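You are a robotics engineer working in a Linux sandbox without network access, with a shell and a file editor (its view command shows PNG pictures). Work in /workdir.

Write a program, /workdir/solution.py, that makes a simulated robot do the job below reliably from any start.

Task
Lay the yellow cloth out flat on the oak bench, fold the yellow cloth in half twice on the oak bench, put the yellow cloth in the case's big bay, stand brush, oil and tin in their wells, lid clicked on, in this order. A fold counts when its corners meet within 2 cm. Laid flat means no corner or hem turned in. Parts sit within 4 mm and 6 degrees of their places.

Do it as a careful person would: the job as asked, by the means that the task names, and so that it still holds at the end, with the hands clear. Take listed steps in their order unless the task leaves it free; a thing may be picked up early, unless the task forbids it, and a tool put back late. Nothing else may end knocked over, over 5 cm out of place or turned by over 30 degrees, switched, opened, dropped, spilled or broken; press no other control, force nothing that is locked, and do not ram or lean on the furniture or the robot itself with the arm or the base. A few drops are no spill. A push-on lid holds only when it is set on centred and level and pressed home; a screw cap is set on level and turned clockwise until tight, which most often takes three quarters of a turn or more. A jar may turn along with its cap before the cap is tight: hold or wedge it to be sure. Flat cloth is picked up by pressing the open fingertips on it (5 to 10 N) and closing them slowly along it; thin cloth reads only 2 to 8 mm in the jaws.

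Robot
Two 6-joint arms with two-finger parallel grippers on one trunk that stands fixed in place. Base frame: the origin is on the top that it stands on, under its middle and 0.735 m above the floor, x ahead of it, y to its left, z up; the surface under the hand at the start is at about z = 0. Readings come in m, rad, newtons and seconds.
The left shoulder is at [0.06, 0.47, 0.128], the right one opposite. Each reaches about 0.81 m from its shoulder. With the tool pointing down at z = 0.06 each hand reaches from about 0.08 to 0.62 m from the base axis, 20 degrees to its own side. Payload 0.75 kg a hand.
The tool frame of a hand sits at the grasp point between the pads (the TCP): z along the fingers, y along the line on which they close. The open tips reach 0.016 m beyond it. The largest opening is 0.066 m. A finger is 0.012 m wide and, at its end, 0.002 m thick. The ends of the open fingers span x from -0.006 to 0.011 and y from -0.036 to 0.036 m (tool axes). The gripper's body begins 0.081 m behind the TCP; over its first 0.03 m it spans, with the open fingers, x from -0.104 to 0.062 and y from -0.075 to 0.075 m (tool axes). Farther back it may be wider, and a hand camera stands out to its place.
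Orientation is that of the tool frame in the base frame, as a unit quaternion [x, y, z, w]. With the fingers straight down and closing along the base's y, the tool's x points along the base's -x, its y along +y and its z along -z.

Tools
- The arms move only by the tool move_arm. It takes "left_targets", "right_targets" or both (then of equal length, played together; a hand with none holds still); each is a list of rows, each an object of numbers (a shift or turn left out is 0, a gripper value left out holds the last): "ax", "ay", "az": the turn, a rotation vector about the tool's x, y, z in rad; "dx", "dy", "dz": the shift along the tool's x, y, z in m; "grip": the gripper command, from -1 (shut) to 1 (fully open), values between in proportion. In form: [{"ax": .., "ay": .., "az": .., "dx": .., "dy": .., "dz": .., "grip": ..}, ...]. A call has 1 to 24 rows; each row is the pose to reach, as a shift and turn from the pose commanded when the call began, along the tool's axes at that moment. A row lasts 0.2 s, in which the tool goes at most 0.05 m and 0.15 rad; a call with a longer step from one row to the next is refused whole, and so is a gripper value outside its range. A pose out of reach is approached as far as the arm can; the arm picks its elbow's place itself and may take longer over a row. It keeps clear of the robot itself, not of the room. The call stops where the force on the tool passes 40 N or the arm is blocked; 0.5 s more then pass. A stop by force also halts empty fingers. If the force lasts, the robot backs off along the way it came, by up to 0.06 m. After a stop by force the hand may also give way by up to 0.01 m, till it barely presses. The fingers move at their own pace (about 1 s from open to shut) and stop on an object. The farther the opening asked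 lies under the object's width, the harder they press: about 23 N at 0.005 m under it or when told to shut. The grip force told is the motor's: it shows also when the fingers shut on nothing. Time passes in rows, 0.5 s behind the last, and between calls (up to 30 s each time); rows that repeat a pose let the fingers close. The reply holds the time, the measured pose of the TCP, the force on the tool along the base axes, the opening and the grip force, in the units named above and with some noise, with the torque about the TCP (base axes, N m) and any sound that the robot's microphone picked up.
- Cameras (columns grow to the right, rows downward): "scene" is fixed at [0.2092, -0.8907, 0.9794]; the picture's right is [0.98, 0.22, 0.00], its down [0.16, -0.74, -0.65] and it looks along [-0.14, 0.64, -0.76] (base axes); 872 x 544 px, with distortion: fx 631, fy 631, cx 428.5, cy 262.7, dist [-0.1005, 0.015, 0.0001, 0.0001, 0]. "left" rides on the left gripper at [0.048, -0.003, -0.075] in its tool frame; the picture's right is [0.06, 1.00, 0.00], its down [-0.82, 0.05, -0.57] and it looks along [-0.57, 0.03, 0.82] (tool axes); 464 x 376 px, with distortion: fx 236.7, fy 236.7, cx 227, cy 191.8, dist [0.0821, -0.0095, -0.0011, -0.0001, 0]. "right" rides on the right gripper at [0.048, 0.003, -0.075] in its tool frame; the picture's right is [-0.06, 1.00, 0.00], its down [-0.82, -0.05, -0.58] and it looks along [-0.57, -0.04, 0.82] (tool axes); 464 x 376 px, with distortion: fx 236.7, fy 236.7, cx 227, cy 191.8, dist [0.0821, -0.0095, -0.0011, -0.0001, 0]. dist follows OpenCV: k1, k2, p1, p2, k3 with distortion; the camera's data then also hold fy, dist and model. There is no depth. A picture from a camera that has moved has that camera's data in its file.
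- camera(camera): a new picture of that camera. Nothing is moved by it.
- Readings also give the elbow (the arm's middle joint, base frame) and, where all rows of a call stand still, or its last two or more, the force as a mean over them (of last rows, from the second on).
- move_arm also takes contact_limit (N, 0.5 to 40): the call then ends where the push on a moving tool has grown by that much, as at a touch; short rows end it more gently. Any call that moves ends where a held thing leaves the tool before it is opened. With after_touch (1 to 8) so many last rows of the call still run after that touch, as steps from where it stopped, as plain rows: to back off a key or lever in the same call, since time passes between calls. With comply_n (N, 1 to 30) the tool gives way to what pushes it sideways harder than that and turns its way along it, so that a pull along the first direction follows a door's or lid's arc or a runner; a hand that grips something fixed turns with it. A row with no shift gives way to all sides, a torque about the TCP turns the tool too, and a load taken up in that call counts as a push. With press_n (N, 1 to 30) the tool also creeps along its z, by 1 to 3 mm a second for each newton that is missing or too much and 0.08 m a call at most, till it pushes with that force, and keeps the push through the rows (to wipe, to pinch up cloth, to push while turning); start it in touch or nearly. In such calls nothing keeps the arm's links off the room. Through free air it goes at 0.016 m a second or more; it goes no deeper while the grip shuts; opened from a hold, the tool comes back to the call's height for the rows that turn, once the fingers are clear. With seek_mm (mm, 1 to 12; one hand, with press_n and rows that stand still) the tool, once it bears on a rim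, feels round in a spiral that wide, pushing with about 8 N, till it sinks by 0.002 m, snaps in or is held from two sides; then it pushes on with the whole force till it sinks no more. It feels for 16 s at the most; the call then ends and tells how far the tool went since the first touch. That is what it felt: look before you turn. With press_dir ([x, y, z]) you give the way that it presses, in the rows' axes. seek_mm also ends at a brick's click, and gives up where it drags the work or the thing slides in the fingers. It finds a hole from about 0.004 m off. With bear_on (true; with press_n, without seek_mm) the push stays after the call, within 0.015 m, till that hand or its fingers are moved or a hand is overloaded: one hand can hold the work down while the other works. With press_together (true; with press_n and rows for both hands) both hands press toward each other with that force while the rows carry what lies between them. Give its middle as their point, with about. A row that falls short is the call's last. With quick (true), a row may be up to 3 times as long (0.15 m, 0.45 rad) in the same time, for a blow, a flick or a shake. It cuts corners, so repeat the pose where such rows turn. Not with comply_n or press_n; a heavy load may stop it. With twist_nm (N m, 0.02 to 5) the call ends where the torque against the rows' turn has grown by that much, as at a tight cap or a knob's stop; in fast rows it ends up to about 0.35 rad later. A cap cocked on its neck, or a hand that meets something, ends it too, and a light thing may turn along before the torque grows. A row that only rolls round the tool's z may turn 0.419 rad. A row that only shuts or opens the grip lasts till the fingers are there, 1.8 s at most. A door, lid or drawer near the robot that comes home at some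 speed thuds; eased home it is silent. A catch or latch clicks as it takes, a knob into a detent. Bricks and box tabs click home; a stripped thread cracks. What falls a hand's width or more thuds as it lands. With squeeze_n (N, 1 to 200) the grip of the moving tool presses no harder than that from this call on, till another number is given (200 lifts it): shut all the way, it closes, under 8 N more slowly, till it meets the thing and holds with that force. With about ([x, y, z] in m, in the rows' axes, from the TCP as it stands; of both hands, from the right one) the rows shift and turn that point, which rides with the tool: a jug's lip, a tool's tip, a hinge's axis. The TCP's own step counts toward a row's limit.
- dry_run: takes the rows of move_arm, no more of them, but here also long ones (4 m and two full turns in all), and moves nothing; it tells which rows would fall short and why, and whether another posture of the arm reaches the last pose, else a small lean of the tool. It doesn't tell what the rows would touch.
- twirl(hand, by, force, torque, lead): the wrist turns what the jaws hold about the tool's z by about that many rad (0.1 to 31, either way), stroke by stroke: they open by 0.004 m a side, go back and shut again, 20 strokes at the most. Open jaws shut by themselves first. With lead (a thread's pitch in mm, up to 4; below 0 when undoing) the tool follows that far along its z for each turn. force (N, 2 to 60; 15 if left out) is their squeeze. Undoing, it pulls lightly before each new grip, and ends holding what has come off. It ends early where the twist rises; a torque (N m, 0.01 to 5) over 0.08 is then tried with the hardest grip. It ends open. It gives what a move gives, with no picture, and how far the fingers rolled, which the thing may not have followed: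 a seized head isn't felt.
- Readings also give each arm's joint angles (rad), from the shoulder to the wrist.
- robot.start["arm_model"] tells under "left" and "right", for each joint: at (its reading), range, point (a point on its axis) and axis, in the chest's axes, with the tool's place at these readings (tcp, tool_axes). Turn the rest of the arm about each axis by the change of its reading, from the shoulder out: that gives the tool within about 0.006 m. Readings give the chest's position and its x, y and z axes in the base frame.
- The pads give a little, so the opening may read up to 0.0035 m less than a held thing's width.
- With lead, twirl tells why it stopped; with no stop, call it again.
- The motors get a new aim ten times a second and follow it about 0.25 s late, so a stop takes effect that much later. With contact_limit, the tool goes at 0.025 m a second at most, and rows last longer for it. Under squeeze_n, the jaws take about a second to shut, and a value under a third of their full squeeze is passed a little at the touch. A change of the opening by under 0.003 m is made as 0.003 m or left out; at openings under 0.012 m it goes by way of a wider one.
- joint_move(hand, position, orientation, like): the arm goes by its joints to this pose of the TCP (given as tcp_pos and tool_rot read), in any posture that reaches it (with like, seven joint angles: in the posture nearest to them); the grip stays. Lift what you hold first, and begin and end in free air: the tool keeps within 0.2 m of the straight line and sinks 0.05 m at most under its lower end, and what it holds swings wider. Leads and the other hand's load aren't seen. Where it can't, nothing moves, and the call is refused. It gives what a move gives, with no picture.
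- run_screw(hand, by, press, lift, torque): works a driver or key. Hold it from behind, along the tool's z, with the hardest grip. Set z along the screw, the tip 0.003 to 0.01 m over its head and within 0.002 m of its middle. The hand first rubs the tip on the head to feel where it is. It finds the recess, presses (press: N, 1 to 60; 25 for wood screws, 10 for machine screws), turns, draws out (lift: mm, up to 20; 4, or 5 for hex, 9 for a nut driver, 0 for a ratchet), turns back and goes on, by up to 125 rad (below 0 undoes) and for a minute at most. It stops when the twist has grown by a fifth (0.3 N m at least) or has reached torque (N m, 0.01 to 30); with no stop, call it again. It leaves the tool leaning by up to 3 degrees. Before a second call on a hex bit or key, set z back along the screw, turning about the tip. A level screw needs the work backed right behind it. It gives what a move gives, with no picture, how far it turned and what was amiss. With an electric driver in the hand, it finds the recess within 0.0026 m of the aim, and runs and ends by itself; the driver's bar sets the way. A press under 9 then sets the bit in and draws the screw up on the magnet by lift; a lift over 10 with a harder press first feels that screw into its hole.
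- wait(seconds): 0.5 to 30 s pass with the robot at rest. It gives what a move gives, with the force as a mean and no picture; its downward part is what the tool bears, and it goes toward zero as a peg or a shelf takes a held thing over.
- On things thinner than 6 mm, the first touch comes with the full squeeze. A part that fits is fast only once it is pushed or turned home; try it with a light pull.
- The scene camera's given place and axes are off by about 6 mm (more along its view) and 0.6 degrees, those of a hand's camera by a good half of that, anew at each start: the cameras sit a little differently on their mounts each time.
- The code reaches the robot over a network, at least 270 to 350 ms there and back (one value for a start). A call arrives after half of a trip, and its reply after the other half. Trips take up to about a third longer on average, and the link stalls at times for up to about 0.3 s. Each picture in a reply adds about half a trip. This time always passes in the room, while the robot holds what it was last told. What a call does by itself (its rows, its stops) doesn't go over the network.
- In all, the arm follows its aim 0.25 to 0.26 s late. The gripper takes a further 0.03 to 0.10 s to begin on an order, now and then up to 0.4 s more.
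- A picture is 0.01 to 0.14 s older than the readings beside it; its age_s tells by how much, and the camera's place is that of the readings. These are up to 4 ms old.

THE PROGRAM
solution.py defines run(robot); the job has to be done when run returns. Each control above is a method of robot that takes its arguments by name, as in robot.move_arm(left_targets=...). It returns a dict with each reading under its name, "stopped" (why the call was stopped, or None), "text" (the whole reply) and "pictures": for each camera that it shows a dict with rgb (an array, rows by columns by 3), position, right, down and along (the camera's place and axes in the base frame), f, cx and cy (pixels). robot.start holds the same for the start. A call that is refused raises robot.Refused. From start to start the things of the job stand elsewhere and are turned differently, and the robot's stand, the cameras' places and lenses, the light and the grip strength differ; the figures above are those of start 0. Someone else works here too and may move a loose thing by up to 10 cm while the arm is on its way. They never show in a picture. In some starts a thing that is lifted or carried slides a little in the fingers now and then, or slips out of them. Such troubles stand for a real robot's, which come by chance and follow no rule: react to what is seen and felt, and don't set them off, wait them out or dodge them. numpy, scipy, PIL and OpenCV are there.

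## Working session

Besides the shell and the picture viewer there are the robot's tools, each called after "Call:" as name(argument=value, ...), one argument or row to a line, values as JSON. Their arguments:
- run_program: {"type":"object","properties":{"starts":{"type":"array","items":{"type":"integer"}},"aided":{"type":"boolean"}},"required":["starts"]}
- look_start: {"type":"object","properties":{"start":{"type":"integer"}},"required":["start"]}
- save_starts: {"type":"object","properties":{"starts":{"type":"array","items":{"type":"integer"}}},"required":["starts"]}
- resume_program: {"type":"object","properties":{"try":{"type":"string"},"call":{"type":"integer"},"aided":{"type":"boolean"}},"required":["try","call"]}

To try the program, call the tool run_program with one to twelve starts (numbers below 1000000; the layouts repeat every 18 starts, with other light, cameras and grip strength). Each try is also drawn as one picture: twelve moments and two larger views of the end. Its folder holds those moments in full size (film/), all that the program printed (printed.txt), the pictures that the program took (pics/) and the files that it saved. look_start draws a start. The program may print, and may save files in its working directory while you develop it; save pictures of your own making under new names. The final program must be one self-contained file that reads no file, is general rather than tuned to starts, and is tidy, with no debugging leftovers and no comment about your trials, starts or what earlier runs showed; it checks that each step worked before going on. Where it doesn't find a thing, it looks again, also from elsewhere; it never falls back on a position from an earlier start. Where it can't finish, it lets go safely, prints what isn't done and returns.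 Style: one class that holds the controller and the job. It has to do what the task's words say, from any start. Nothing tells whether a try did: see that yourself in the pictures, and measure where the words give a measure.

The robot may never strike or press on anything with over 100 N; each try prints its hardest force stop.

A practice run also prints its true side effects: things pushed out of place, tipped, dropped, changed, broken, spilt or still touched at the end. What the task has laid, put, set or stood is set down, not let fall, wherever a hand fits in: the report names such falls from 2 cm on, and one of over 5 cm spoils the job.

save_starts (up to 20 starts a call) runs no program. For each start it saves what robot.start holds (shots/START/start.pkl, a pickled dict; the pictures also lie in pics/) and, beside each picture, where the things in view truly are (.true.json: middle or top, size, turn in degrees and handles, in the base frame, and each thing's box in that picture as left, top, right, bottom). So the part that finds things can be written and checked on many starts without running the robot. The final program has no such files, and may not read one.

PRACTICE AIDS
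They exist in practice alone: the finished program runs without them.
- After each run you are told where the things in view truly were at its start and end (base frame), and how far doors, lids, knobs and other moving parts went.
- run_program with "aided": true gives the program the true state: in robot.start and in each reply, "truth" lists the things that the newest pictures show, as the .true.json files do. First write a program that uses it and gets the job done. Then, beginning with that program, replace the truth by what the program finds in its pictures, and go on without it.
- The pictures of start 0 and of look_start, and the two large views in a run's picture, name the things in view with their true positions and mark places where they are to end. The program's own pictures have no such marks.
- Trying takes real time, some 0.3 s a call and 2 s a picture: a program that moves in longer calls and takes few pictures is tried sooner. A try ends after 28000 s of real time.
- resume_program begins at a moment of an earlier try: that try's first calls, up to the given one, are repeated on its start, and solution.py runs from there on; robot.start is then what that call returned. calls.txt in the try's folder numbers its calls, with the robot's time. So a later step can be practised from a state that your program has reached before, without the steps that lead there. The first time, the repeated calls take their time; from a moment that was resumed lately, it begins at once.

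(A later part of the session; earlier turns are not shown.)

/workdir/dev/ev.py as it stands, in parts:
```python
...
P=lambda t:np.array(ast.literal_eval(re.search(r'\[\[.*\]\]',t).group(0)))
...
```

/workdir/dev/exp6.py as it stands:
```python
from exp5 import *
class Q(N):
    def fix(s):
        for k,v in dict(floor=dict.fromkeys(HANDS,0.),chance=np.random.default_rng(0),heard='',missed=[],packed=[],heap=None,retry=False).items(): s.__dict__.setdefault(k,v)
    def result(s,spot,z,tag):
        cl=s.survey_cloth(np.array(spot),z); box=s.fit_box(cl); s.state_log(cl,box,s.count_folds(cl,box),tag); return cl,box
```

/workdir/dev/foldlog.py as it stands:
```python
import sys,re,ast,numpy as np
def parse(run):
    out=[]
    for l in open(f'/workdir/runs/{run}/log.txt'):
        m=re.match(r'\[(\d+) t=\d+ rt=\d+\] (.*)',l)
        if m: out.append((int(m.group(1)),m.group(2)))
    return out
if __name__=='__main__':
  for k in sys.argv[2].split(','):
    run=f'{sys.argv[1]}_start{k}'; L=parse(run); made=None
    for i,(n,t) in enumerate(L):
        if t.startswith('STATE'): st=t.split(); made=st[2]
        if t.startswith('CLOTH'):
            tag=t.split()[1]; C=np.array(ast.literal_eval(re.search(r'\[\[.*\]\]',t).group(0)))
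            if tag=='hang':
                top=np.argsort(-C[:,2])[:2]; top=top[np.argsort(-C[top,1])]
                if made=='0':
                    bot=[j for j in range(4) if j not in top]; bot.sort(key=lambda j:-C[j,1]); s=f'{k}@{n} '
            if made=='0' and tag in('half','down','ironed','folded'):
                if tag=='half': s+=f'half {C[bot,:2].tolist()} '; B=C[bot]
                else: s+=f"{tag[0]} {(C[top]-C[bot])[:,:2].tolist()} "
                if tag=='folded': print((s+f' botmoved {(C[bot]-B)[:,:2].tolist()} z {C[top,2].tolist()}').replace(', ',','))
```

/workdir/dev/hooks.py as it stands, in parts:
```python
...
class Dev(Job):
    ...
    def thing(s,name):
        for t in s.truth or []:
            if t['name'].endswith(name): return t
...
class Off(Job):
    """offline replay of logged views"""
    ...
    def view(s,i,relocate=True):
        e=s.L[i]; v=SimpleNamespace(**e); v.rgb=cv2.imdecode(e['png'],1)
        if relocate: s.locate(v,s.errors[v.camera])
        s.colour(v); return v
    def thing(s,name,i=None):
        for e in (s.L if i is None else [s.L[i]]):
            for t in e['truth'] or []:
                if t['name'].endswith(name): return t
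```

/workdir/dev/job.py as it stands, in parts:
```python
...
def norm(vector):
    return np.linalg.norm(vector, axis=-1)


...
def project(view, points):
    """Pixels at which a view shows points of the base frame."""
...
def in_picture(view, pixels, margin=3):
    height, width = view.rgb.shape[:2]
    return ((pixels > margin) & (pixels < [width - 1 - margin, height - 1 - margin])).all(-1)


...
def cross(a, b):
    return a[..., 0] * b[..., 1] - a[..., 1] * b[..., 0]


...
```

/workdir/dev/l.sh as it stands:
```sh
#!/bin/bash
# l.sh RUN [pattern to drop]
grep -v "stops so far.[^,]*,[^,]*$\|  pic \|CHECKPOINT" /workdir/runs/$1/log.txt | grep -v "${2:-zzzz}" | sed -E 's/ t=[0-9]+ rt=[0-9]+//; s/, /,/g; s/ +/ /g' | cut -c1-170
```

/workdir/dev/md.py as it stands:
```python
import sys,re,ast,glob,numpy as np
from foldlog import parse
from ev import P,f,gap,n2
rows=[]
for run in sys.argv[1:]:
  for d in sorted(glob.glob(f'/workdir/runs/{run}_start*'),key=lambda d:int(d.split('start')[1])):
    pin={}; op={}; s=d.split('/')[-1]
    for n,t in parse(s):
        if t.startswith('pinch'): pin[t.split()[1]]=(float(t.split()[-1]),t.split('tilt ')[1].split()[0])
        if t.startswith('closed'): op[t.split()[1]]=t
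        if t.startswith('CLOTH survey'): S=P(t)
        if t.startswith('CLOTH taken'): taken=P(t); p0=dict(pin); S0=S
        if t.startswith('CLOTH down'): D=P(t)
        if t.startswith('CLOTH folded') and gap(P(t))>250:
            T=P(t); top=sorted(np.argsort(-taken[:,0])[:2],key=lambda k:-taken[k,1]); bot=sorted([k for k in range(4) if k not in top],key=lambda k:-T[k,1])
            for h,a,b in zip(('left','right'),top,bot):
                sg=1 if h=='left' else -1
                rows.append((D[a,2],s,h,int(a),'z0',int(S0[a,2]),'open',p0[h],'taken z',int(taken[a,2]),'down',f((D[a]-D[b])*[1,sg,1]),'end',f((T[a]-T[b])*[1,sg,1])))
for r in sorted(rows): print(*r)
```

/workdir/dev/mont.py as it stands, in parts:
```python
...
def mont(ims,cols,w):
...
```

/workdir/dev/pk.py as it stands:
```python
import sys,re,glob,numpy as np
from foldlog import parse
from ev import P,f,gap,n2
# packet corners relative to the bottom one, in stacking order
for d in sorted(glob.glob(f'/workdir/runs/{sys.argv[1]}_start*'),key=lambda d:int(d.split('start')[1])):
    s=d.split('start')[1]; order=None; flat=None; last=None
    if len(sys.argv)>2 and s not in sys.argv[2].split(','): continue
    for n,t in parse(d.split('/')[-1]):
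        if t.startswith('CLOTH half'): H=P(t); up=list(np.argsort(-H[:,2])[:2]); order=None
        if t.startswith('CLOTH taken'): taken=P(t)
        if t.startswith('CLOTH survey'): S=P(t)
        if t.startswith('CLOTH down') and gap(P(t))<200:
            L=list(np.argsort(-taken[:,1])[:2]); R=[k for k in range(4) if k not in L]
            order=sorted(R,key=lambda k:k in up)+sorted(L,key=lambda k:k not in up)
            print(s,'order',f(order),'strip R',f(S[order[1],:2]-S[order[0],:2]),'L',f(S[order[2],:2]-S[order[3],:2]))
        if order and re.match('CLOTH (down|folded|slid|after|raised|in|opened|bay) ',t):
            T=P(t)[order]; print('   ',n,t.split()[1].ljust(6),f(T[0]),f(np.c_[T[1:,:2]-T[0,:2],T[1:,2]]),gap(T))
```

```bash
cd /workdir/dev; sed -i "s/(down|folded|slid|after|raised|in|opened|bay) /(down|folded|slid|after|raised|in|opened|bay|smooth) /" pk.py; python3 pk.py 076 | cut -c1-120; python3 bias.py 076 1; python3 md.py 076
```

```text
3 order [3,0,1,2] strip R [18,19] L [-12,-4]
    376 down   [353,-101,1] [[13,11,0],[-17,7,37],[-16,9,26]] 30
    378 folded [350,-102,1] [[10,6,11],[-16,-31,1],[-9,-19,9]] 45
    394 smooth [300,-32,1] [[12,5,23],[-28,-13,2],[-10,-4,27]] 44
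    398 smooth [305,-43,1] [[13,4,15],[-25,-17,1],[-5,-12,18]] 43
    403 slid   [243,-33,1] [[-2,-11,10],[-9,40,1],[-10,26,8]] 51
    419 after  [239,-26,1] [[-1,-11,9],[-22,33,1],[-21,18,9]] 49
    435 raised [246,-3,1] [[0,-9,9],[-19,30,1],[-17,9,12]] 43
    438 in     [327,-85,11] [[31,36,6],[-48,13,1],[-77,-180,6]] 241
    439 opened [349,-105,10] [[34,35,6],[-47,15,1],[-90,-180,6]] 248
    445 bay    [367,-138,9] [[37,37,8],[-44,21,1],[-104,-187,6]] 265
    450 smooth [367,-139,9] [[38,40,9],[-44,22,1],[-104,-189,6]] 269
    454 smooth [370,-139,6] [[34,40,8],[-47,23,1],[-107,-188,6]] 268
    458 smooth [370,-139,6] [[34,40,8],[-47,23,1],[-107,-188,6]] 268
5 order [3,0,1,2] strip R [-2,-5] L [-8,-7]
    352 down   [364,-79,1] [[-3,-7,1],[-20,10,55],[-24,10,47]] 27
    354 folded [364,-80,1] [[-3,-5,2],[-2,-27,1],[-19,45,41]] 74
    366 smooth [361,-76,1] [[-2,-6,2],[-1,-28,1],[-11,62,14]] 91
    370 smooth [360,-76,1] [[-2,-7,2],[-2,-28,1],[-10,64,10]] 92
    375 slid   [234,76,1] [[4,6,2],[13,24,1],[-19,-63,9]] 93
    391 after  [232,77,1] [[0,4,2],[2,31,1],[-8,21,8]] 31
    406 raised [230,84,1] [[0,4,1],[1,31,1],[-9,19,8]] 31
    409 in     [213,-207,6] [[-3,1,7],[0,27,13],[-16,-3,12]] 34
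    410 opened [213,-207,6] [[-3,1,7],[-1,27,13],[-16,-3,11]] 34
    416 bay    [213,-207,6] [[-2,1,7],[-1,27,13],[-17,-3,11]] 34
    421 smooth [213,-208,6] [[-2,2,7],[0,29,10],[-16,-3,11]] 36
    425 smooth [214,-208,6] [[-2,2,7],[0,29,8],[-16,-4,12]] 37
    429 smooth [214,-207,6] [[-2,1,7],[0,28,6],[-13,-5,11]] 35
6 order [0,1,2,3] strip R [-4,1] L [7,-7]
    216 down   [332,-117,1] [[-4,3,11],[-16,34,38],[-19,31,26]] 38
    218 folded [332,-116,1] [[-3,1,8],[-7,-6,15],[-11,10,12]] 16
    233 smooth [330,-114,1] [[-3,-1,6],[-7,-7,11],[-6,8,11]] 15
    237 smooth [331,-114,1] [[-3,-2,4],[-3,-8,6],[-2,-3,7]] 9
    242 slid   [196,61,1] [[3,1,5],[3,8,7],[6,3,7]] 9
    257 after  [197,64,1] [[4,2,4],[3,8,6],[2,4,6]] 9
    274 raised [194,79,1] [[4,2,4],[3,8,6],[2,3,6]] 9
    277 in     [199,-213,6] [[3,1,10],[0,4,12],[1,0,12]] 4
    278 opened [199,-215,6] [[2,2,9],[0,5,12],[1,1,12]] 5
    284 bay    [199,-215,6] [[3,2,9],[1,5,12],[1,1,12]] 5
    289 smooth [200,-214,6] [[2,1,10],[1,4,12],[1,-2,12]] 6
    293 smooth [200,-214,6] [[2,2,10],[1,4,12],[2,-2,12]] 6
    297 smooth [200,-213,6] [[2,1,10],[1,4,12],[3,-4,12]] 8
7 order [1,2,3,0] strip R [5,11] L [-4,-3]
    323 down   [337,-110,2] [[10,11,15],[15,41,34],[15,38,17]] 44
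    325 folded [339,-112,1] [[11,9,2],[34,13,11],[34,23,10]] 41
    336 smooth [336,-109,1] [[11,10,2],[34,15,11],[44,25,9]] 51
    340 smooth [333,-107,1] [[11,9,2],[41,9,10],[44,24,9]] 50
    345 slid   [255,72,1] [[-13,-7,2],[-43,-5,10],[-48,-20,9]] 52
    361 after  [257,76,1] [[-13,-5,3],[-49,-2,6],[-61,-8,7]] 62
    376 raised [255,88,1] [[-13,-6,3],[-49,-8,7],[-59,-16,6]] 61
    379 in     [239,-208,6] [[-10,-5,10],[-42,-10,13],[-59,-27,6]] 65
    380 opened [239,-208,6] [[-10,-6,10],[-42,-11,13],[-59,-28,6]] 65
    386 bay    [239,-208,6] [[-10,-6,10],[-41,-13,13],[-59,-30,6]] 66
    391 smooth [240,-208,6] [[-11,-6,11],[-40,-14,13],[-58,-31,6]] 66
    395 smooth [240,-208,6] [[-11,-5,11],[-40,-14,13],[-55,-31,8]] 63
    399 smooth [240,-207,6] [[-11,-6,11],[-39,-15,13],[-54,-34,7]] 64
8 order [0,1,2,3] strip R [-1,3] L [-3,-2]
    273 down   [309,-123,1] [[-1,2,7],[9,53,29],[-5,40,14]] 54
    275 folded [309,-123,1] [[0,1,4],[18,1,6],[3,32,15]] 34
    286 smooth [307,-119,1] [[0,1,4],[19,2,7],[3,31,15]] 33
    290 smooth [307,-118,1] [[1,1,3],[19,2,6],[15,17,15]] 23
    295 slid   [217,71,1] [[-1,-1,3],[-17,-4,5],[-10,-19,15]] 21
    310 after  [218,78,1] [[0,-1,3],[-17,-8,5],[-14,-14,14]] 20
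    327 raised [212,92,1] [[-1,-1,3],[-18,-8,5],[-14,-26,13]] 30
    330 in     [192,-211,6] [[0,-1,9],[-12,-10,19],[-10,-31,19]] 33
    331 opened [192,-211,6] [[1,-2,9],[-12,-10,19],[-10,-31,19]] 33
    337 bay    [192,-211,6] [[1,-1,9],[-12,-10,18],[-10,-30,19]] 32
    342 smooth [192,-211,6] [[1,-1,8],[-12,-9,12],[-10,-29,19]] 31
    346 smooth [193,-211,6] [[0,-1,8],[-12,-9,13],[-7,-30,20]] 31
    350 smooth [193,-210,6] [[0,-1,9],[-11,-10,13],[-7,-31,19]] 32
9 order [1,2,3,0] strip R [-7,0] L [-3,-5]
    260 down   [325,-115,1] [[-7,0,6],[-12,32,22],[-13,31,20]] 34
    262 folded [326,-116,1] [[-8,1,5],[-2,15,14],[-10,20,14]] 22
    274 smooth [323,-111,1] [[-8,0,4],[-2,15,13],[-1,18,13]] 19
    278 smooth [323,-107,1] [[-7,-2,4],[5,3,11],[5,11,6]] 18
    283 slid   [190,55,1] [[7,3,4],[-3,-5,10],[-1,-11,7]] 16
    298 after  [191,61,1] [[5,3,3],[-5,-5,8],[-8,-7,9]] 16
    315 raised [188,68,1] [[4,4,3],[-5,-4,9],[-8,-8,8]] 17
    318 in     [206,-203,6] [[1,1,8],[-7,-6,16],[-12,-18,8]] 23
    319 opened [206,-203,6] [[1,1,8],[-7,-6,16],[-12,-17,8]] 22
    325 bay    [206,-203,6] [[1,1,8],[-7,-6,16],[-12,-17,8]] 22
    330 smooth [206,-203,6] [[2,1,9],[-5,-8,16],[-9,-19,9]] 23
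    334 smooth [207,-203,6] [[1,1,9],[-5,-8,16],[-10,-20,8]] 24
    338 smooth [206,-202,6] [[2,1,9],[-4,-9,16],[-7,-22,8]] 25
15 order [1,2,3,0] strip R [1,1] L [-5,-12]
    218 down   [303,-87,0] [[7,-1,0],[27,11,30],[19,6,28]] 29
    220 folded [304,-86,1] [[6,-2,2],[33,30,27],[36,39,15]] 53
    236 smooth [301,-84,1] [[6,-3,1],[38,10,27],[42,24,15]] 48
    240 smooth [302,-86,1] [[7,-2,1],[37,-24,24],[53,-3,25]] 53
    245 slid   [209,46,1] [[-8,0,1],[-42,5,26],[-49,-18,24]] 52
    260 after  [205,58,1] [[-9,1,1],[-44,28,2],[-53,11,18]] 54
    279 raised [193,57,1] [[-9,-2,1],[-44,19,2],[-51,-2,18]] 51
    282 in     [215,-235,6] [[-9,-4,6],[-32,21,6],[-35,14,27]] 38
    283 opened [215,-235,6] [[-9,-5,6],[-32,21,6],[-35,14,26]] 38
    289 bay    [215,-235,6] [[-8,-4,6],[-32,20,6],[-35,13,26]] 38
    294 smooth [215,-235,6] [[-8,-4,6],[-31,19,6],[-35,11,24]] 37
    298 smooth [215,-235,6] [[-8,-4,6],[-31,19,8],[-35,9,19]] 36
    302 smooth [215,-234,6] [[-8,-5,6],[-30,18,8],[-35,9,17]] 36
17 order [1,2,3,0] strip R [4,-1] L [-11,-17]
    335 down   [333,-99,8] [[4,-1,11],[-15,25,28],[-20,21,30]] 33
    337 folded [335,-100,5] [[3,-1,7],[-4,10,15],[-12,9,19]] 18
    348 smooth [332,-96,4] [[3,0,5],[0,5,10],[-7,10,20]] 14
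    352 smooth [333,-96,3] [[3,-1,4],[5,-1,4],[7,2,13]] 7
    357 slid   [180,34,3] [[-3,-1,4],[-5,-1,5],[-3,-2,12]] 5
    372 after  [176,38,3] [[-3,1,5],[-7,0,5],[-10,-2,13]] 10
    387 raised [171,48,3] [[-2,0,5],[-6,0,5],[-9,-4,12]] 10
    390 in     [206,-208,10] [[-3,3,12],[-5,1,11],[-10,-12,18]] 17
    391 opened [206,-208,10] [[-3,3,11],[-5,2,11],[-10,-12,18]] 17
    397 bay    [206,-208,10] [[-3,3,11],[-5,2,11],[-10,-12,18]] 17
    402 smooth [207,-208,10] [[-3,3,12],[-4,1,12],[-9,-13,18]] 17
    406 smooth [207,-207,10] [[-3,2,12],[-4,0,12],[-9,-14,18]] 17
    410 smooth [206,-206,9] [[-2,2,10],[-3,0,10],[-9,-14,16]] 17
3  top [np.int64(1), np.int64(0)] w 303 moved [[-1,1],[0,-2]] down [[-19,-13,14],[-8,20,22]] rele [[-12,-7,14],[14,19,15]] fold [[-11,-3,11],[17,21,15]] bot [[362,206,5],[352,-97,5]]
5  top [np.int64(1), np.int64(0)] w 303 moved [[3,2],[6,4]] down [[-33,-14,40],[-27,13,11]] rele [[-13,-11,23],[-9,-5,14]] fold [[-9,-5,13],[-5,-6,1]] bot [[328,242,1],[363,-59,1]]
6  top [np.int64(2), np.int64(1)] w 309 moved [[2,3],[1,-1]] down [[-25,0,27],[-23,19,27]] rele [[6,-7,10],[-5,3,11]] fold [[7,-7,8],[-4,1,10]] bot [[336,196,9],[333,-113,1]]
7  top [np.int64(3), np.int64(2)] w 308 moved [[2,-3],[-5,-8]] down [[-23,-14,10],[-21,15,29]] rele [[-8,-5,2],[2,13,20]] fold [[-4,-2,3],[6,11,17]] bot [[337,220,1],[346,-88,1]]
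8  top [np.int64(2), np.int64(1)] w 300 moved [[9,-11],[-1,-3]] down [[-26,-8,13],[-24,10,23]] rele [[-6,0,15],[-6,-2,7]] fold [[-3,0,12],[-4,-2,6]] bot [[344,168,1],[315,-131,1]]
9  top [np.int64(3), np.int64(2)] w 306 moved [[2,-2],[1,1]] down [[-21,-12,14],[-19,20,10]] rele [[-5,-4,2],[-9,2,6]] fold [[-3,-5,2],[-7,0,6]] bot [[336,194,1],[330,-112,1]]
15 top [np.int64(3), np.int64(2)] w 308 moved [[3,0],[-9,-3]] down [[-19,-15,21],[-28,14,34]] rele [[-4,-12,10],[0,2,14]] fold [[-4,-12,12],[1,1,13]] bot [[363,201,4],[340,-107,1]]
17 top [np.int64(3), np.int64(2)] w 306 moved [[5,2],[5,-2]] down [[-28,-15,21],[-23,11,36]] rele [[-10,-12,4],[4,-1,12]] fold [[-12,-17,2],[4,-1,10]] bot [[327,221,1],[339,-85,7]]
10 076_start7 left 3 z0 1 open (0.0018, '0.0') taken z 16 down [-23,-15,9] end [-4,-2,2]
10 076_start9 right 2 z0 1 open (0.0015, '0.0') taken z 2 down [-19,-20,6] end [-7,0,5]
11 076_start5 right 0 z0 1 open (0.0013, '0.0') taken z 4 down [-28,-10,10] end [-4,7,0]
13 076_start8 left 2 z0 1 open (0.0017, '0.0') taken z 15 down [-27,-5,12] end [-3,0,11]
14 076_start3 left 1 z0 2 open (0.0014, '0.0') taken z 17 down [-19,-12,9] end [-11,-3,6]
14 076_start9 left 3 z0 1 open (0.0019, '0.0') taken z 22 down [-21,-12,13] end [-3,-5,1]
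21 076_start15 left 3 z0 6 open (0.002, '0.0') taken z 25 down [-20,-14,13] end [-5,-12,8]
21 076_start17 left 3 z0 6 open (0.002, '0.0') taken z 25 down [-27,-16,20] end [-11,-17,1]
22 076_start3 right 0 z0 4 open (0.0072, '0.0') taken z 15 down [-7,-20,20] end [18,-20,10]
23 076_start8 right 1 z0 4 open (0.0017, '0.0') taken z 22 down [-23,-12,22] end [-4,2,5]
27 076_start6 left 2 z0 1 open (0.0017, '0.0') taken z 27 down [-25,0,16] end [7,-7,-1]
27 076_start6 right 1 z0 18 open (0.0021, '0.0') taken z 16 down [-23,-19,26] end [-4,-1,9]
29 076_start7 right 2 z0 6 open (0.0018, '0.0') taken z 28 down [-21,-14,24] end [6,-11,16]
34 076_start15 right 2 z0 9 open (0.0018, '0.0') taken z 31 down [-27,-16,33] end [1,-1,12]
36 076_start17 right 2 z0 14 open (0.0017, '0.0') taken z 27 down [-23,-10,27] end [4,1,3]
40 076_start5 left 1 z0 6 open (0.0016, '0.0') taken z 43 down [-31,-18,39] end [-8,-6,12]
```

```bash
cd /workdir/dev; ./l.sh 076_start1 "descend\|sighted\|closed" | sed -n '1,400p' | grep -n "STATE\|STROKES\|CLOTH survey\|pinch\|span\|CLOTH after\|CLOTH stroked\|CLOTH before" | cut -c1-200 | sed -n '1,70p'
```

```text
39:[87] CLOTH survey [[173,45,1],[193,-45,1],[315,-23,4],[277,191,1]] 0.33 0.043
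41:[87] STATE seen None made 0 area 0.032 open 0.33 ([135,174,193,273],28,[4,11,5,39],[1.9,2.9,2.6,1.9])
42:[92] pinch left [0.2761 0.1919] yaw -3.0 tilt 0.0 True 0.0018
43:[98] pinch right [0.1321 0.0127] yaw 1.68 tilt 0.0 True 0.0018
44:[103] CLOTH span 0.209 0.0018 0.0018 [[341,-35,314],[346,-119,53],[371,167,52],[348,149,334]] 0.14 0.349
45:[118] CLOTH survey [[195,-56,1],[429,-104,1],[463,158,8],[157,151,1]] 0.92 0.026
47:[118] STATE seen None made 0 area 0.0909 open 0.92 ([291,308,317,317],27,[13,41,40,3],[2.7,3.1,3.1,2.1])
48:[123] pinch left [0.4627 0.1582] yaw -0.77 tilt 0.0 True 0.0018
49:[129] pinch right [ 0.4642 -0.1076] yaw 1.07 tilt 0.0 True 0.0018
50:[133] CLOTH span 0.246 0.0018 0.0024 [[228,-111,55],[222,-97,318],[229,161,357],[235,170,63]] 0.13 0.357
56:[155] CLOTH survey [[185,-131,1],[461,-86,1],[498,174,14],[190,172,1]] 0.97 0.014
58:[155] STATE seen None made 0 area 0.0959 open 0.97 ([313,310,314,310],21,[8,3,36,5],[2.5,1.9,2.9,2.0])
59:[155] STROKES 1 [('right',np.float64(0.031))]
60:[160] CLOTH before [[185,-131,1],[461,-86,1],[498,174,14],[190,172,1]] 0.97 0.014
62:[162] CLOTH stroked [[193,-136,1],[463,-88,3],[500,172,14],[192,168,1]] 0.97 0.014
63:[165] CLOTH after [[185,-132,1],[461,-91,2],[500,169,15],[192,169,1]] 0.97 0.015
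64:[179] CLOTH survey [[185,-132,1],[461,-91,2],[500,169,15],[192,169,1]] 0.97 0.015
66:[179] STATE seen None made 0 area 0.0957 open 0.97 ([308,317,311,310],17,[1,33,6,8],[1.9,2.9,2.1,2.4])
67:[179] STROKES 1 [('right',np.float64(0.03))]
68:[184] CLOTH before [[185,-132,1],[461,-91,2],[500,170,15],[192,169,1]] 0.97 0.015
70:[186] CLOTH stroked [[191,-137,1],[461,-93,3],[503,167,14],[194,167,1]] 0.98 0.014
71:[189] CLOTH after [[183,-133,1],[457,-96,2],[503,163,15],[194,167,1]] 0.96 0.015
72:[198] CLOTH survey [[183,-133,1],[457,-96,2],[503,163,15],[194,167,1]] 0.96 0.015
74:[198] STATE seen None made 0 area 0.0953 open 0.96 ([307,317,312,307],19,[2,33,7,8],[2.0,2.6,2.1,2.6])
75:[203] pinch left [0.1979 0.1715] yaw -2.44 tilt 0.0 True 0.0018
76:[209] pinch right [ 0.1777 -0.1294] yaw 2.29 tilt 0.0 True 0.0018
77:[213] CLOTH span 0.275 0.0018 0.0018 [[351,-98,332],[339,-88,72],[381,196,57],[350,179,336]] 0.16 0.348
83:[233] CLOTH survey [[150,-117,1],[437,-76,1],[455,192,16],[144,190,1]] 0.99 0.016
85:[233] STATE seen None made 0 area 0.0977 open 0.99 ([316,315,314,312],14,[5,5,30,6],[1.9,2.3,3.0,2.1])
86:[233] STROKES 1 [('right',np.float64(0.029))]
87:[240] CLOTH before [[150,-117,1],[437,-76,1],[455,192,16],[144,190,1]] 0.99 0.016
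89:[242] CLOTH stroked [[162,-123,1],[433,-73,2],[456,194,16],[146,183,1]] 0.97 0.016
90:[245] CLOTH after [[157,-119,1],[429,-75,2],[456,193,16],[146,184,1]] 0.97 0.016
91:[256] CLOTH survey [[157,-119,1],[429,-75,2],[456,193,16],[146,184,1]] 0.97 0.016
93:[256] STATE seen None made 0 area 0.0959 open 0.97 ([305,311,318,313],17,[5,1,34,7],[1.9,2.2,2.9,2.0])
94:[256] STROKES 1 [('right',np.float64(0.03))]
95:[263] CLOTH before [[157,-119,1],[429,-75,2],[456,193,16],[146,184,1]] 0.97 0.016
97:[265] CLOTH stroked [[168,-124,1],[435,-73,2],[459,193,16],[148,181,1]] 0.97 0.016
98:[268] CLOTH after [[164,-122,1],[431,-74,2],[459,192,16],[148,182,1]] 0.96 0.016
99:[279] CLOTH survey [[164,-122,1],[431,-74,2],[459,192,16],[148,182,1]] 0.96 0.016
101:[279] STATE seen None made 0 area 0.0954 open 0.96 ([305,309,316,314],23,[5,1,35,7],[1.9,2.2,2.5,2.1])
102:[284] pinch left [0.4612 0.1906] yaw -0.83 tilt 0.0 True 0.0018
103:[290] pinch right [0.1642 0.1878] yaw 0.92 tilt 0.5 True 0.0018
104:[295] CLOTH span 0.268 0.0018 0.0018 [[358,-123,67],[341,167,82],[347,178,360],[351,-103,335]] 0.15 0.36
```

```bash
cd /workdir/dev; cat hooks.py | head -150; cat exp10.py
```

```text
import sys,time,pickle,copy,traceback,os; sys.path.insert(0,'/workdir/dev')
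from job import *
import job as J
np.set_printoptions(precision=4, suppress=True, linewidth=170)
class Dev(Job):
    """logging wrapper: log.txt, log.pkl (views), checkpoints ck_<call>.pkl"""
    def __init__(s,robot,resume=None):
        if resume:
            s.__dict__.update(pickle.load(open(resume,'rb'))); s.robot=robot
            if 'left_tcp_pos' in robot.start: s.reading=robot.start
        else:
            s.n=0; s.truth=robot.start.get('truth'); s.start0=robot.start; Job.__init__(s,robot)
        s.views=[]; s.t0=time.time(); s.f=open('log.txt','w',buffering=1); s.tag=''
    def say(s,*a): print(f"[{s.n} t={s.reading['clock']:.0f} rt={time.time()-s.t0:.0f}]",*a,file=s.f)
    def note(s,*a): s.say(*a)
    def call(s,control,**k):
        s.n+=1; r=Job.call(s,control,**k)
        if r.get('truth'): s.truth=r['truth']
        if control!='camera':
            ex=[l[:150] for l in r['text'].split('\n') if l and not l.startswith(('left_','right_','chest','clock','stops so far','left joints','right joints'))]
            if ex: s.say('   !',ex)
        return r
    def thing(s,name):
        for t in s.truth or []:
            if t['name'].endswith(name): return t
    def look(s,camera):
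        v=Job.look(s,camera); cl=s.thing('cloth')
        e={k:x for k,x in v.__dict__.items() if k in('camera','dist','lens','given','angles','opening','pos','rot','tool')}
        e.update(png=cv2.imencode('.png',v.rgb)[1],tag=s.tag or sys._getframe(1).f_code.co_name,truth=s.truth,n=s.n); s.views.append(e)
        s.say(f'  pic {len(s.views)-1} {camera} {e["tag"]}',(cl['own_corners'],cl['lies_open']) if cl else ''); s.tag=''
        return v
    def pic(s,camera,tag=''): s.tag=tag or '-'; return s.look(camera)
    def st(s,h,tag=''):
        r=s.reading; p=s.pose(h)[0]; s.say(tag,h,p,'off',((p-s.arms[h].goal[0])*1e3).round(1),'F',r[h+'_force'],'open',r[h+'_opening'],r[h+'_grip_force'])
    def cal(s):
        """cached calibration"""
        import hashlib
        key=hashlib.md5(np.round(s.start0['pictures']['scene']['position'],4).tobytes()+np.round(s.start0['left_tcp_pos'],2).tobytes()).hexdigest()[:8]
        f=f'/workdir/cache/{key}.pkl'
        if os.path.exists(f):
            s.__dict__.update(pickle.load(open(f,'rb')))
            for h in HANDS: s.sync(h)
            s.park(*HANDS)
        else:
            s.calibrate()
            s.say([(x.view.camera[0],len(x.points),round(float(np.sqrt(np.mean(s.misfit(x,s.case)**2))),1)) for x in s.sightings if x.thing=='case'])
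            for x in s.sightings:
                for k in ('rgb','light','redness','yellowness','case_red','robot'): x.view.__dict__.pop(k,None)
            pickle.dump({k:getattr(s,k) for k in ('errors','case','wood','sightings')},open(f,'wb'))
            s.park(*HANDS)
        s.say('case',s.case); [s.say(k,(v*1e3).round(0)) for k,v in s.errors.items()]
    def state(s):
        d={k:v for k,v in s.__dict__.items() if k not in('robot','views','f','t0')}
        return d
    def ck(s,tag=''):
        pickle.dump(s.state(),open(f'ck_{s.n}.pkl','wb')); s.say('CHECKPOINT',tag,s.n)
    def finish(s):
        d=s.state(); d['sightings']=[]
        pickle.dump(dict(views=s.views,state=d),open('log.pkl','wb')); s.say('END')
def launch(cls,robot,resume=None):
    s=cls(robot,resume)
    try: s.work()
    except Exception: traceback.print_exc(file=s.f); print(traceback.format_exc().strip().split("\n")[-1][:100])
    finally: s.finish()
class Off(Job):
    """offline replay of logged views"""
    def __init__(s,run):
        L=pickle.load(open(f'/workdir/runs/{run}/log.pkl','rb')); s.__dict__.update(L['state']); s.L=L['views']
    def note(s,*a): print(*a)
    def view(s,i,relocate=True):
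        e=s.L[i]; v=SimpleNamespace(**e); v.rgb=cv2.imdecode(e['png'],1)
        if relocate: s.locate(v,s.errors[v.camera])
        s.colour(v); return v
    def thing(s,name,i=None):
        for e in (s.L if i is None else [s.L[i]]):
            for t in e['truth'] or []:
                if t['name'].endswith(name): return t
from exp6 import *
J.ATTEMPTS=1
class L(Q,P):
    tt=P.tt; until=640; end=1250
    def survey_cloth(s,spot=None,folds=0):
        if not folds and s.reading['clock']>s.until: raise Unfinished('time')
        return M.survey_cloth(s,spot,folds)
    def corner_pics(s):
        T=s.T()[:,:2]; c=T.mean(0); way=unit(c-s.cloth.middle)
        for back,z,tag in ((0.0,0.1,'top'),(0.09,0.06,'oblique')):
            tip=at(c+back*way,z); best=None
            for d in (0,.5,-.5,np.pi):
                R=hand_viewing(tip,at(c-0.02*way,0),heading(-way)+d)
                if s.slack('left',tip,R)>.05 and room_gap(tip,R)>.015 and s.things_gap(tip,R,OPEN)>.01: best=R; break
            if best is not None: s.make_room('right',(tip,best)); s.travel('left',tip,best,OPEN,height=.08); s.pic('left',tag)
    def lies_in_bay(s):
        s.say('IN BAY',Job.lies_in_bay(s)); s.pic('scene'); return True
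    def pack_cloth(s):
        try: Job.pack_cloth(s)
        except Unfinished as e:
            s.say('UNFINISHED',e); s.park(*HANDS)
    def pack(s,name):
        if s.reading['clock']>s.end: raise Unfinished('time')
        s.say('PACK',name); Job.pack(s,name)
    def lab(s):
        Job.work(s); s.look('scene'); s.things(); s.gaps('end')
```

```bash
cd /workdir/dev; for s in 11 12 16; do echo == $s; ./l.sh 076_start$s "descend\|sighted\|closed" | grep "STATE\|CLOTH survey\|pinch\|span" | cut -c1-120 | sed -n '5,36p' | grep -v STATE; done; cat cc.py
```

```text
== 11
[144] CLOTH span 0.201 0.0017 0.002 [[337,-51,278],[350,-110,55],[376,145,47],[356,146,332]] 0.14 0.349
[160] CLOTH survey [[183,-58,1],[419,-127,1],[470,149,2],[163,147,1]] 0.88 0.027
[165] pinch left [0.4654 0.1498] yaw -0.76 tilt 0.0 True 0.0017
[171] pinch right [ 0.4092 -0.1548] yaw 0.22 tilt -0.4 True 0.002
[175] CLOTH span 0.273 0.0017 0.0017 [[220,-138,89],[255,-86,336],[243,172,352],[221,161,67]] 0.18 0.355
[198] CLOTH survey [[232,-145,12],[495,-80,2],[498,196,7],[199,156,1]] 0.95 0.012
[219] CLOTH survey [[238,-150,9],[510,-80,2],[506,194,7],[204,148,1]] 0.96 0.009
[243] CLOTH survey [[253,-161,9],[519,-76,2],[510,196,4],[209,144,1]] 0.97 0.01
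[248] pinch left [0.508 0.1961] yaw -0.63 tilt 0.15 True 0.0017
[254] pinch right [0.211 0.1537] yaw 0.66 tilt 0.4 True 0.0017
[258] CLOTH span 0.282 0.0017 0.0013 [[362,-113,56],[355,169,82],[358,187,359],[353,-106,333]] 0.14 0.359
[278] CLOTH survey [[464,-101,9],[419,173,1],[142,200,9],[154,-107,1]] 0.97 0.012
[300] CLOTH survey [[465,-95,9],[417,183,1],[138,199,8],[155,-106,1]] 0.98 0.012
== 12
[101] CLOTH span 0.335 0.0016 0.0018 [[319,42,99],[322,-128,331],[355,5,166],[344,210,349]] 0.23 0.349
[112] CLOTH survey [[349,86,1],[150,-78,2],[303,30,9],[147,239,22]] 0.38 0.038
[117] pinch left [0.3532 0.0827] yaw -1.26 tilt 0.0 True 0.0016
[123] pinch right [ 0.1531 -0.1056] yaw -1.36 tilt 0.0 True 0.0018
[130] CLOTH span 0.278 0.0016 0.0016 [[226,182,337],[217,-103,289],[135,-54,147],[222,125,74]] 0.13 0.351
[148] CLOTH survey [[488,190,1],[434,-101,1],[253,-156,1],[208,143,1]] 0.82 0.021
[154] pinch left [0.4647 0.1891] yaw -2.77 tilt 0.0 True 0.0018
[160] pinch right [0.2117 0.1412] yaw 0.99 tilt 0.3 True 0.0018
[163] CLOTH span 0.251 0.0018 0.0018 [[355,198,338],[334,157,49],[369,-116,64],[347,-84,333]] 0.11 0.348
[183] CLOTH survey [[119,194,4],[415,189,1],[441,-99,1],[151,-84,1]] 0.95 0.015
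[219] CLOTH survey [[64,164,1],[354,159,1],[377,-131,1],[89,-121,1]] 0.95 0.009
[244] CLOTH survey [[64,164,1],[354,173,1],[382,-122,1],[95,-111,1]] 0.95 0.011
[249] pinch left [0.3741 0.1717] yaw -1.06 tilt 0.0 True 0.0018
[255] pinch right [ 0.3869 -0.1207] yaw 0.77 tilt 0.0 True 0.0018
[259] CLOTH span 0.268 0.0018 0.0018 [[199,205,53],[212,194,336],[227,-94,325],[226,-83,66]] 0.13 0.349
[279] CLOTH survey [[182,189,2],[475,185,1],[494,-112,2],[206,-96,1]] 0.98 0.011
== 16
[113] CLOTH span 0.346 0.0014 0.002 [[348,38,100],[321,-116,338],[403,30,203],[320,222,336]] 0.23 0.355
[125] CLOTH survey [[379,80,1],[133,-74,1],[310,62,8],[126,229,1]] 0.45 0.031
[130] pinch left [0.3809 0.0811] yaw -1.47 tilt 0.0 True 0.0013
[136] pinch right [ 0.1635 -0.1099] yaw -0.19 tilt 0.0 True 0.006
[142] CLOTH span 0.284 0.0013 0.0068 [[220,189,350],[219,-111,302],[201,-140,86],[234,153,51]] 0.11 0.35
[161] CLOTH survey [[493,186,13],[461,-95,1],[227,-147,1],[193,157,21]] 0.91 0.021
[166] pinch left [0.4994 0.1861] yaw -0.68 tilt 0.0 True 0.0017
[172] pinch right [0.2157 0.1638] yaw 0.92 tilt 0.4 True 0.0016
[176] CLOTH span 0.263 0.0016 0.0016 [[351,180,353],[348,151,50],[355,-147,71],[346,-95,338]] 0.13 0.356
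[198] CLOTH survey [[143,187,5],[443,175,12],[444,-129,1],[154,-100,1]] 0.98 0.012
[223] CLOTH survey [[137,180,5],[435,166,12],[430,-137,1],[150,-104,1]] 0.97 0.013
[261] CLOTH survey [[123,172,3],[429,171,9],[421,-143,1],[137,-107,1]] 0.96 0.012
[266] pinch left [0.4334 0.1703] yaw -0.77 tilt 0.0 True 0.0014
[272] pinch right [ 0.4243 -0.1413] yaw 0.71 tilt -0.15 True 0.0016
[276] CLOTH span 0.287 0.0014 0.0016 [[200,188,58],[227,183,356],[226,-104,335],[232,-103,70]] 0.14 0.356
[298] CLOTH survey [[174,187,3],[481,192,12],[485,-111,1],[197,-96,1]] 0.99 0.015
from hooks import *
from mont import mont
# crops round the open corner in survey pictures of packets: cc.py RUN start:call,...
ims=[]
for k in sys.argv[2].split(','):
    k,lo,hi=k.split(':'); o=Off(f'{sys.argv[1]}_start{k}')
    for i,e in enumerate(o.L):
        if int(lo)<=e['n']<=int(hi) and e['camera']!='scene':
            v=o.view(i); T=np.array(o.thing('cloth',i)['own_corners']); u=project(v,T); m=u.mean(0)
            if not in_picture(v,m,20): continue
            r=60; g=v.rgb.astype(np.float32); crop=cv2.getRectSubPix(g,(2*r,2*r),tuple(map(float,m)))
            lo_,hi_=np.percentile(crop[...,:2].mean(2),[3,99.5]); crop=np.clip((crop-lo_*.7)/(hi_-lo_*.7)*255,0,255).astype(np.uint8)[...,::-1]
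            crop=cv2.resize(crop,None,fx=3,fy=3,interpolation=cv2.INTER_CUBIC)
            for c,p in enumerate(u):
                q=tuple(map(int,(p-m+r)*3)); cv2.circle(crop,q,2,(255,0,0),-1)
            ims.append((crop,f"{k}@{e['n']} {e['camera'][0]} {e['tag']} {np.round(T[:,2]*1e3).astype(int).tolist()}"))
cv2.imwrite('/workdir/tmp/a.png',mont(ims,int(sys.argv[3]),360))
```

```bash
cd /workdir/dev; cat tagpics.py; python3 tagpics.py 076 1:170:280,11:210:301,12:210:280,16:215:300 look_down 4 460 && echo ok
```

```text
from hooks import *
from mont import mont
# tagpics.py RUN starts tags cols w [lo hi] : pictures with true corners marked
ims=[]
for k in sys.argv[2].split(','):
    k,*rng=k.split(':'); lo,hi=map(int,rng) if rng else (0,9999)
    o=Off(f'{sys.argv[1]}_start{k}')
    for i,e in enumerate(o.L):
        if e['tag'] in sys.argv[3].split(',') and lo<=e['n']<=hi and (e['camera']!='scene' or len(sys.argv)>6):
            v=o.view(i); im=cv2.convertScaleAbs(v.rgb[...,::-1].copy(),alpha=1.25)
            for c,p in enumerate(o.thing('cloth',i)['own_corners']):
                u=project(v,np.array(p))
                if in_picture(v,u,0): cv2.circle(im,tuple(map(int,u)),3,(255,0,0),1); cv2.putText(im,f'{c}',(int(u[0])+4,int(u[1])-4),0,.4,(255,0,0))
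            ims.append((im,f"{k}@{e['n']} {e['camera'][0]} {e['tag']}"))
cv2.imwrite('/workdir/tmp/a.png',mont(ims,int(sys.argv[4]),int(sys.argv[5])))
ok
```

View /workdir/tmp/a.png

```text
read_image /workdir/tmp/a.png failed: ret.returncode=1, ret.stderr=b'convert: the picture is 1840x5952 pixels; each side may be at most 4096\n'
```

```bash
cd /workdir/dev; cat > cb.py <<'E'
from hooks import *
from mont import mont
# cb.py RUN start:lo:hi:corner,... cols : crop round one true corner in hand pictures (the closest view in each range)
ims=[]
for k in sys.argv[2].split(','):
    k,lo,hi,c=k.split(':'); o=Off(f'{sys.argv[1]}_start{k}'); c=int(c); L=[]
    for i,e in enumerate(o.L):
        if int(lo)<=e['n']<=int(hi) and e['camera']!='scene':
            T=np.array(o.thing('cloth',i)['own_corners']); v=o.view(i); u=project(v,T[c])
            if in_picture(v,u,25): L.append((norm(v.pos-T[c]),i,v,u,T))
    for d,i,v,u,T in sorted(L,key=lambda x:x[0])[:2]:
        r=int(np.clip(0.07*236/d,40,150)); g=v.rgb.astype(np.float32); crop=cv2.getRectSubPix(g,(2*r,2*r),tuple(map(float,u)))
        lo_,hi_=np.percentile(crop[...,:2].mean(2),[3,99.5]); crop=np.clip((crop-lo_*.7)/(hi_-lo_*.7)*255,0,255).astype(np.uint8)[...,::-1]
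        crop=cv2.resize(crop,(360,360),interpolation=cv2.INTER_CUBIC); cv2.circle(crop,(180,180),3,(255,0,0),-1)
        ims.append((crop,f"{k}@{o.L[i]['n']} {o.L[i]['tag']} c{c} z{T[c,2]*1e3:.0f}"))
cv2.imwrite('/workdir/tmp/a.png',mont(ims,int(sys.argv[3]),360))
E
python3 cb.py 076 1:150:170:1,1:230:260:1,11:190:235:0,11:270:301:1,12:180:235:1,12:270:300:3,16:195:245:2,16:290:320:3 4
```

```text
(no output)
```

View /workdir/tmp/a.png

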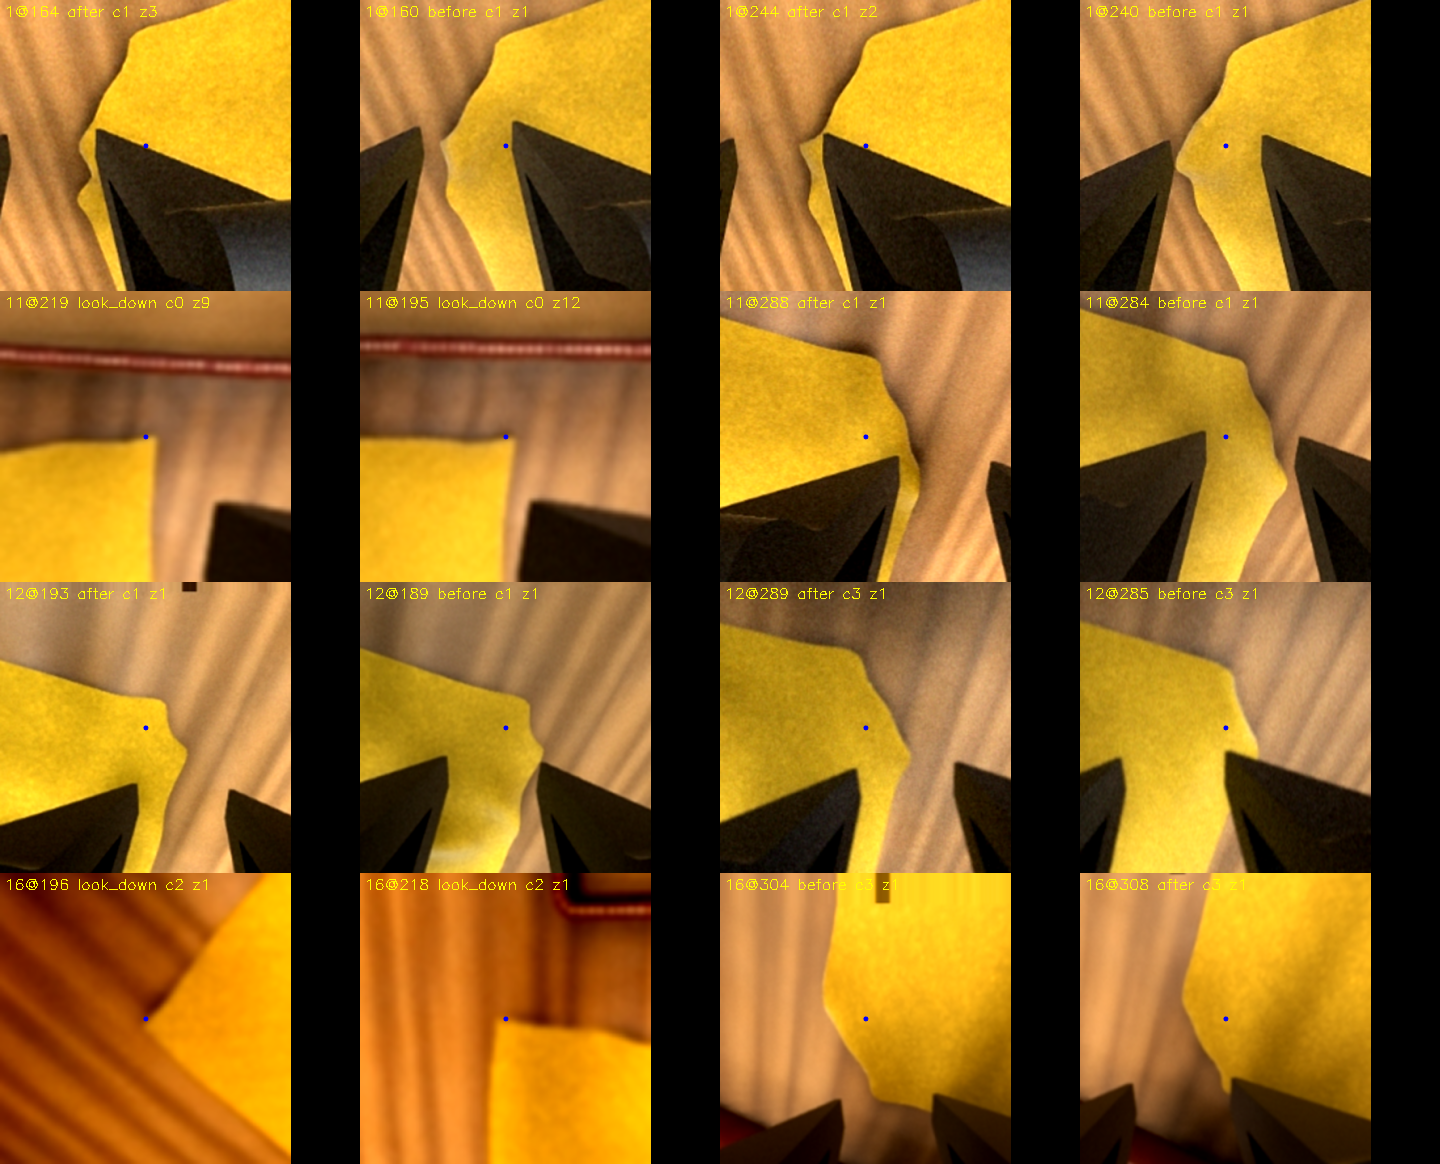

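```bash
cd /workdir/dev; cat foldlog.py | head -20; cat > tuck.py <<'E'
import sys,re,glob,numpy as np
from foldlog import parse
from ev import P
# per survey of a nearly flat cloth: which true corners are turned in (mm), and whether on top (^) or under (v); pinches between
def tucks(T):
    X=T[:,:2].astype(float); out=[]
    for k in range(4):
        a,b=np.linalg.norm(X[k]-X[k-1]),np.linalg.norm(X[k]-X[(k+1)%4]); d=np.linalg.norm(X[k]-X[(k+2)%4])
        out.append(((305-a)+(305-b))*0.7071)
    out=np.array(out); return out
for run in sys.argv[1].split(','):
  for d in sorted(glob.glob(f'/workdir/runs/{run}_start*'),key=lambda d:int(d.split('start')[1])):
    s=''; last=None; worst=0; cnt=0
    for n,t in parse(d.split('/')[-1]):
        if t.startswith('CLOTH taken'): break
        if t.startswith('CLOTH survey'):
            T=P(t); op=float(t.split()[-2]); last=T
            if op>0.85:
                u=tucks(T); sg=np.sign(np.cross(T[1,:2]-T[0,:2],T[3,:2]-T[0,:2])); k=u.argmax()
                s+=f" |{'+' if sg>0 else '-'}"+(f"c{k}{'^' if T[k,2]>2 else 'v'}{u[k]:.0f}" if u[k]>22 else 'ok'); cnt+=u[k]>22
            else: s+=' |.'
        if t.startswith('STROKES') and '(' in t: s+=' s'
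        if t.startswith('pinch') and last is not None:
            p=np.array([float(x) for x in re.search(r'\[(.*?)\]',t).group(1).split()])*1000; k=np.linalg.norm(last[:,:2]-p,axis=1)
            s+=f" p{k.argmin() if k.min()<60 else '?'}"
    if cnt>=2: print(d.split('/')[-1],re.sub(r'^( \|\.| p.)*(?= \|\.)','',s))
E
ls ../runs | sed 's/_.*//' | uniq -c | tail -22 | tr '\n' ' '; python3 tuck.py 062,063,064,065,066,067,068,069,070,071,072,073,074,075,076 2>/dev/null | cut -c1-260
```

```text
import sys,re,ast,numpy as np
def parse(run):
    out=[]
    for l in open(f'/workdir/runs/{run}/log.txt'):
        m=re.match(r'\[(\d+) t=\d+ rt=\d+\] (.*)',l)
        if m: out.append((int(m.group(1)),m.group(2)))
    return out
if __name__=='__main__':
  for k in sys.argv[2].split(','):
    run=f'{sys.argv[1]}_start{k}'; L=parse(run); made=None
    for i,(n,t) in enumerate(L):
        if t.startswith('STATE'): st=t.split(); made=st[2]
        if t.startswith('CLOTH'):
            tag=t.split()[1]; C=np.array(ast.literal_eval(re.search(r'\[\[.*\]\]',t).group(0)))
            if tag=='hang':
                top=np.argsort(-C[:,2])[:2]; top=top[np.argsort(-C[top,1])]
                if made=='0':
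                    bot=[j for j in range(4) if j not in top]; bot.sort(key=lambda j:-C[j,1]); s=f'{k}@{n} '
            if made=='0' and tag in('half','down','ironed','folded'):
                if tag=='half': s+=f'half {C[bot,:2].tolist()} '; B=C[bot]
      1 055       1 056       1 057       1 058       1 059       1 060       1 061       1 062       1 063       1 064       1 065       1 066       1 067       1 068       1 069       1 070       1 071       1 072      12 073      12 074      12 075      12 076 
```

```bash
cd /workdir/dev; ls ../runs | tr '\n' ' ' | cut -c1-1500; python3 tuck.py 073,074,075,076 2>&1 | tail -30| cut -c1-260
```

```text
002_start0 003_start7 004_start7 005_start0 005_start1 005_start2 006_start0 006_start1 007_start1 007_start2 008_start2 008_start3 008_start4 008_start7 009_start2 009_start3 009_start4 009_start7 010_start2 010_start3 010_start7 011_start7 012_start7 013_start7 014_start13 014_start14 014_start2 014_start3 014_start4 014_start7 015_start2 016_start4 017_start14 018_start2 019_start4 020_start14 021_start2 022_start4 023_start14 024_start2 025_start2 026_start2 027_start14 028_start2 029_start14 030_start14 030_start2 030_start7 031_start2 032_start0 032_start1 032_start13 032_start14 032_start15 032_start2 032_start20 032_start3 032_start4 032_start5 032_start6 032_start7 033_start7 034_start7 035_start7 036_start7 037_start7 038_start7 039_start7 040_start13 040_start14 040_start15 040_start2 040_start20 040_start21 040_start22 040_start3 040_start4 040_start7 041_start13 042_start13 043_start13 044_start13 045_start13 046_start13 047_start13 048_start13 049_start0 049_start1 049_start10 049_start11 049_start12 049_start16 049_start17 049_start2 049_start5 049_start6 049_start8 049_start9 050_start0 050_start10 050_start17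 050_start5 050_start7 050_start8 050_start9 051_start0 051_start10 051_start17 051_start7 051_start8 051_start9 052_start1 052_start11 052_start12 052_start13 052_start14 052_start2 052_start3 052_start4 052_start5 052_start6 053_start13 054_start13 055_start13 056_start13 057_start13 058_start13 059_start13 060_start13 061_start13 062_start13 063_start1
/workdir/dev/tuck.py:19: DeprecationWarning: Arrays of 2-dimensional vectors are deprecated. Use arrays of 3-dimensional vectors instead. (deprecated in NumPy 2.0)
  u=tucks(T); sg=np.sign(np.cross(T[1,:2]-T[0,:2],T[3,:2]-T[0,:2])); k=u.argmax()
073_start0  |. p3 p0 |+c0v105 p2 p1 |+ok p2 p1 |+ok p2 p1 |. p1 p0 |-c1v50 p1 p0 |-c1v49 p0 p3 |-ok p0 p3 |-ok
073_start9  |. p2 p1 |+c1^54 p3 p0 |+ok p2 p3 |+ok p2 p3 |. p2 p? |. p2 p1 |-c1^42 p2 p1 |-c1v28
073_start11  |. p2 p1 |+c1v65 p2 p3 |+c1v27 p2 p3 |+ok p2 p3
074_start15  |. p2 p1 |+c1^90 p2 p1 |+c1^92 p2 p3 |+ok p1 p0
074_start22  |. p0 p1 |-c2^71 p0 p1 |-c2^65 p0 p1 |-c2^65 p0 p1 |-c2^70 p0 p1 |. p1 p3 |.
075_start13  |. p0 p3 |-c0v32 s |-c0v29 p1 p2
075_start14  |. p3 p2 |+c2v35 s |+c2v33 p0 p1 |+ok p3 p2
075_start15  |. p0 p1 |-c1v116 p0 p1 |-c1v119 p0 p3 |-c1v108 s |-c1v119 p0 p1
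075_start20  |. p0 p? |-c1^78 s |-c1^72 s |-c1^71 p3 p2 |-ok s |-ok s
076_start1  |. p3 p0 |+c0v114 p2 p1 |+c1v48 s |+c1v48 s |+c1v50 p3 p0 |+c1v36 s |+c1v46 s |+c1v50 p2 p3
076_start11  |. p3 p? |+c0v112 p2 p1 |+c1v45 s |+c1v39 s |+c1v41 p2 p3 |+c1v38 s |+c1v34 s
076_start12  |. p0 p3 |-c3v28 s |-c3v25 s |-c3v33 p1 p2 |-c3v25 s
076_start16  |. p0 p1 |-c1v62 p0 p3 |-c3v22 s |-c3v31 s |-c3v31 p1 p2 |-c3v27 s
```

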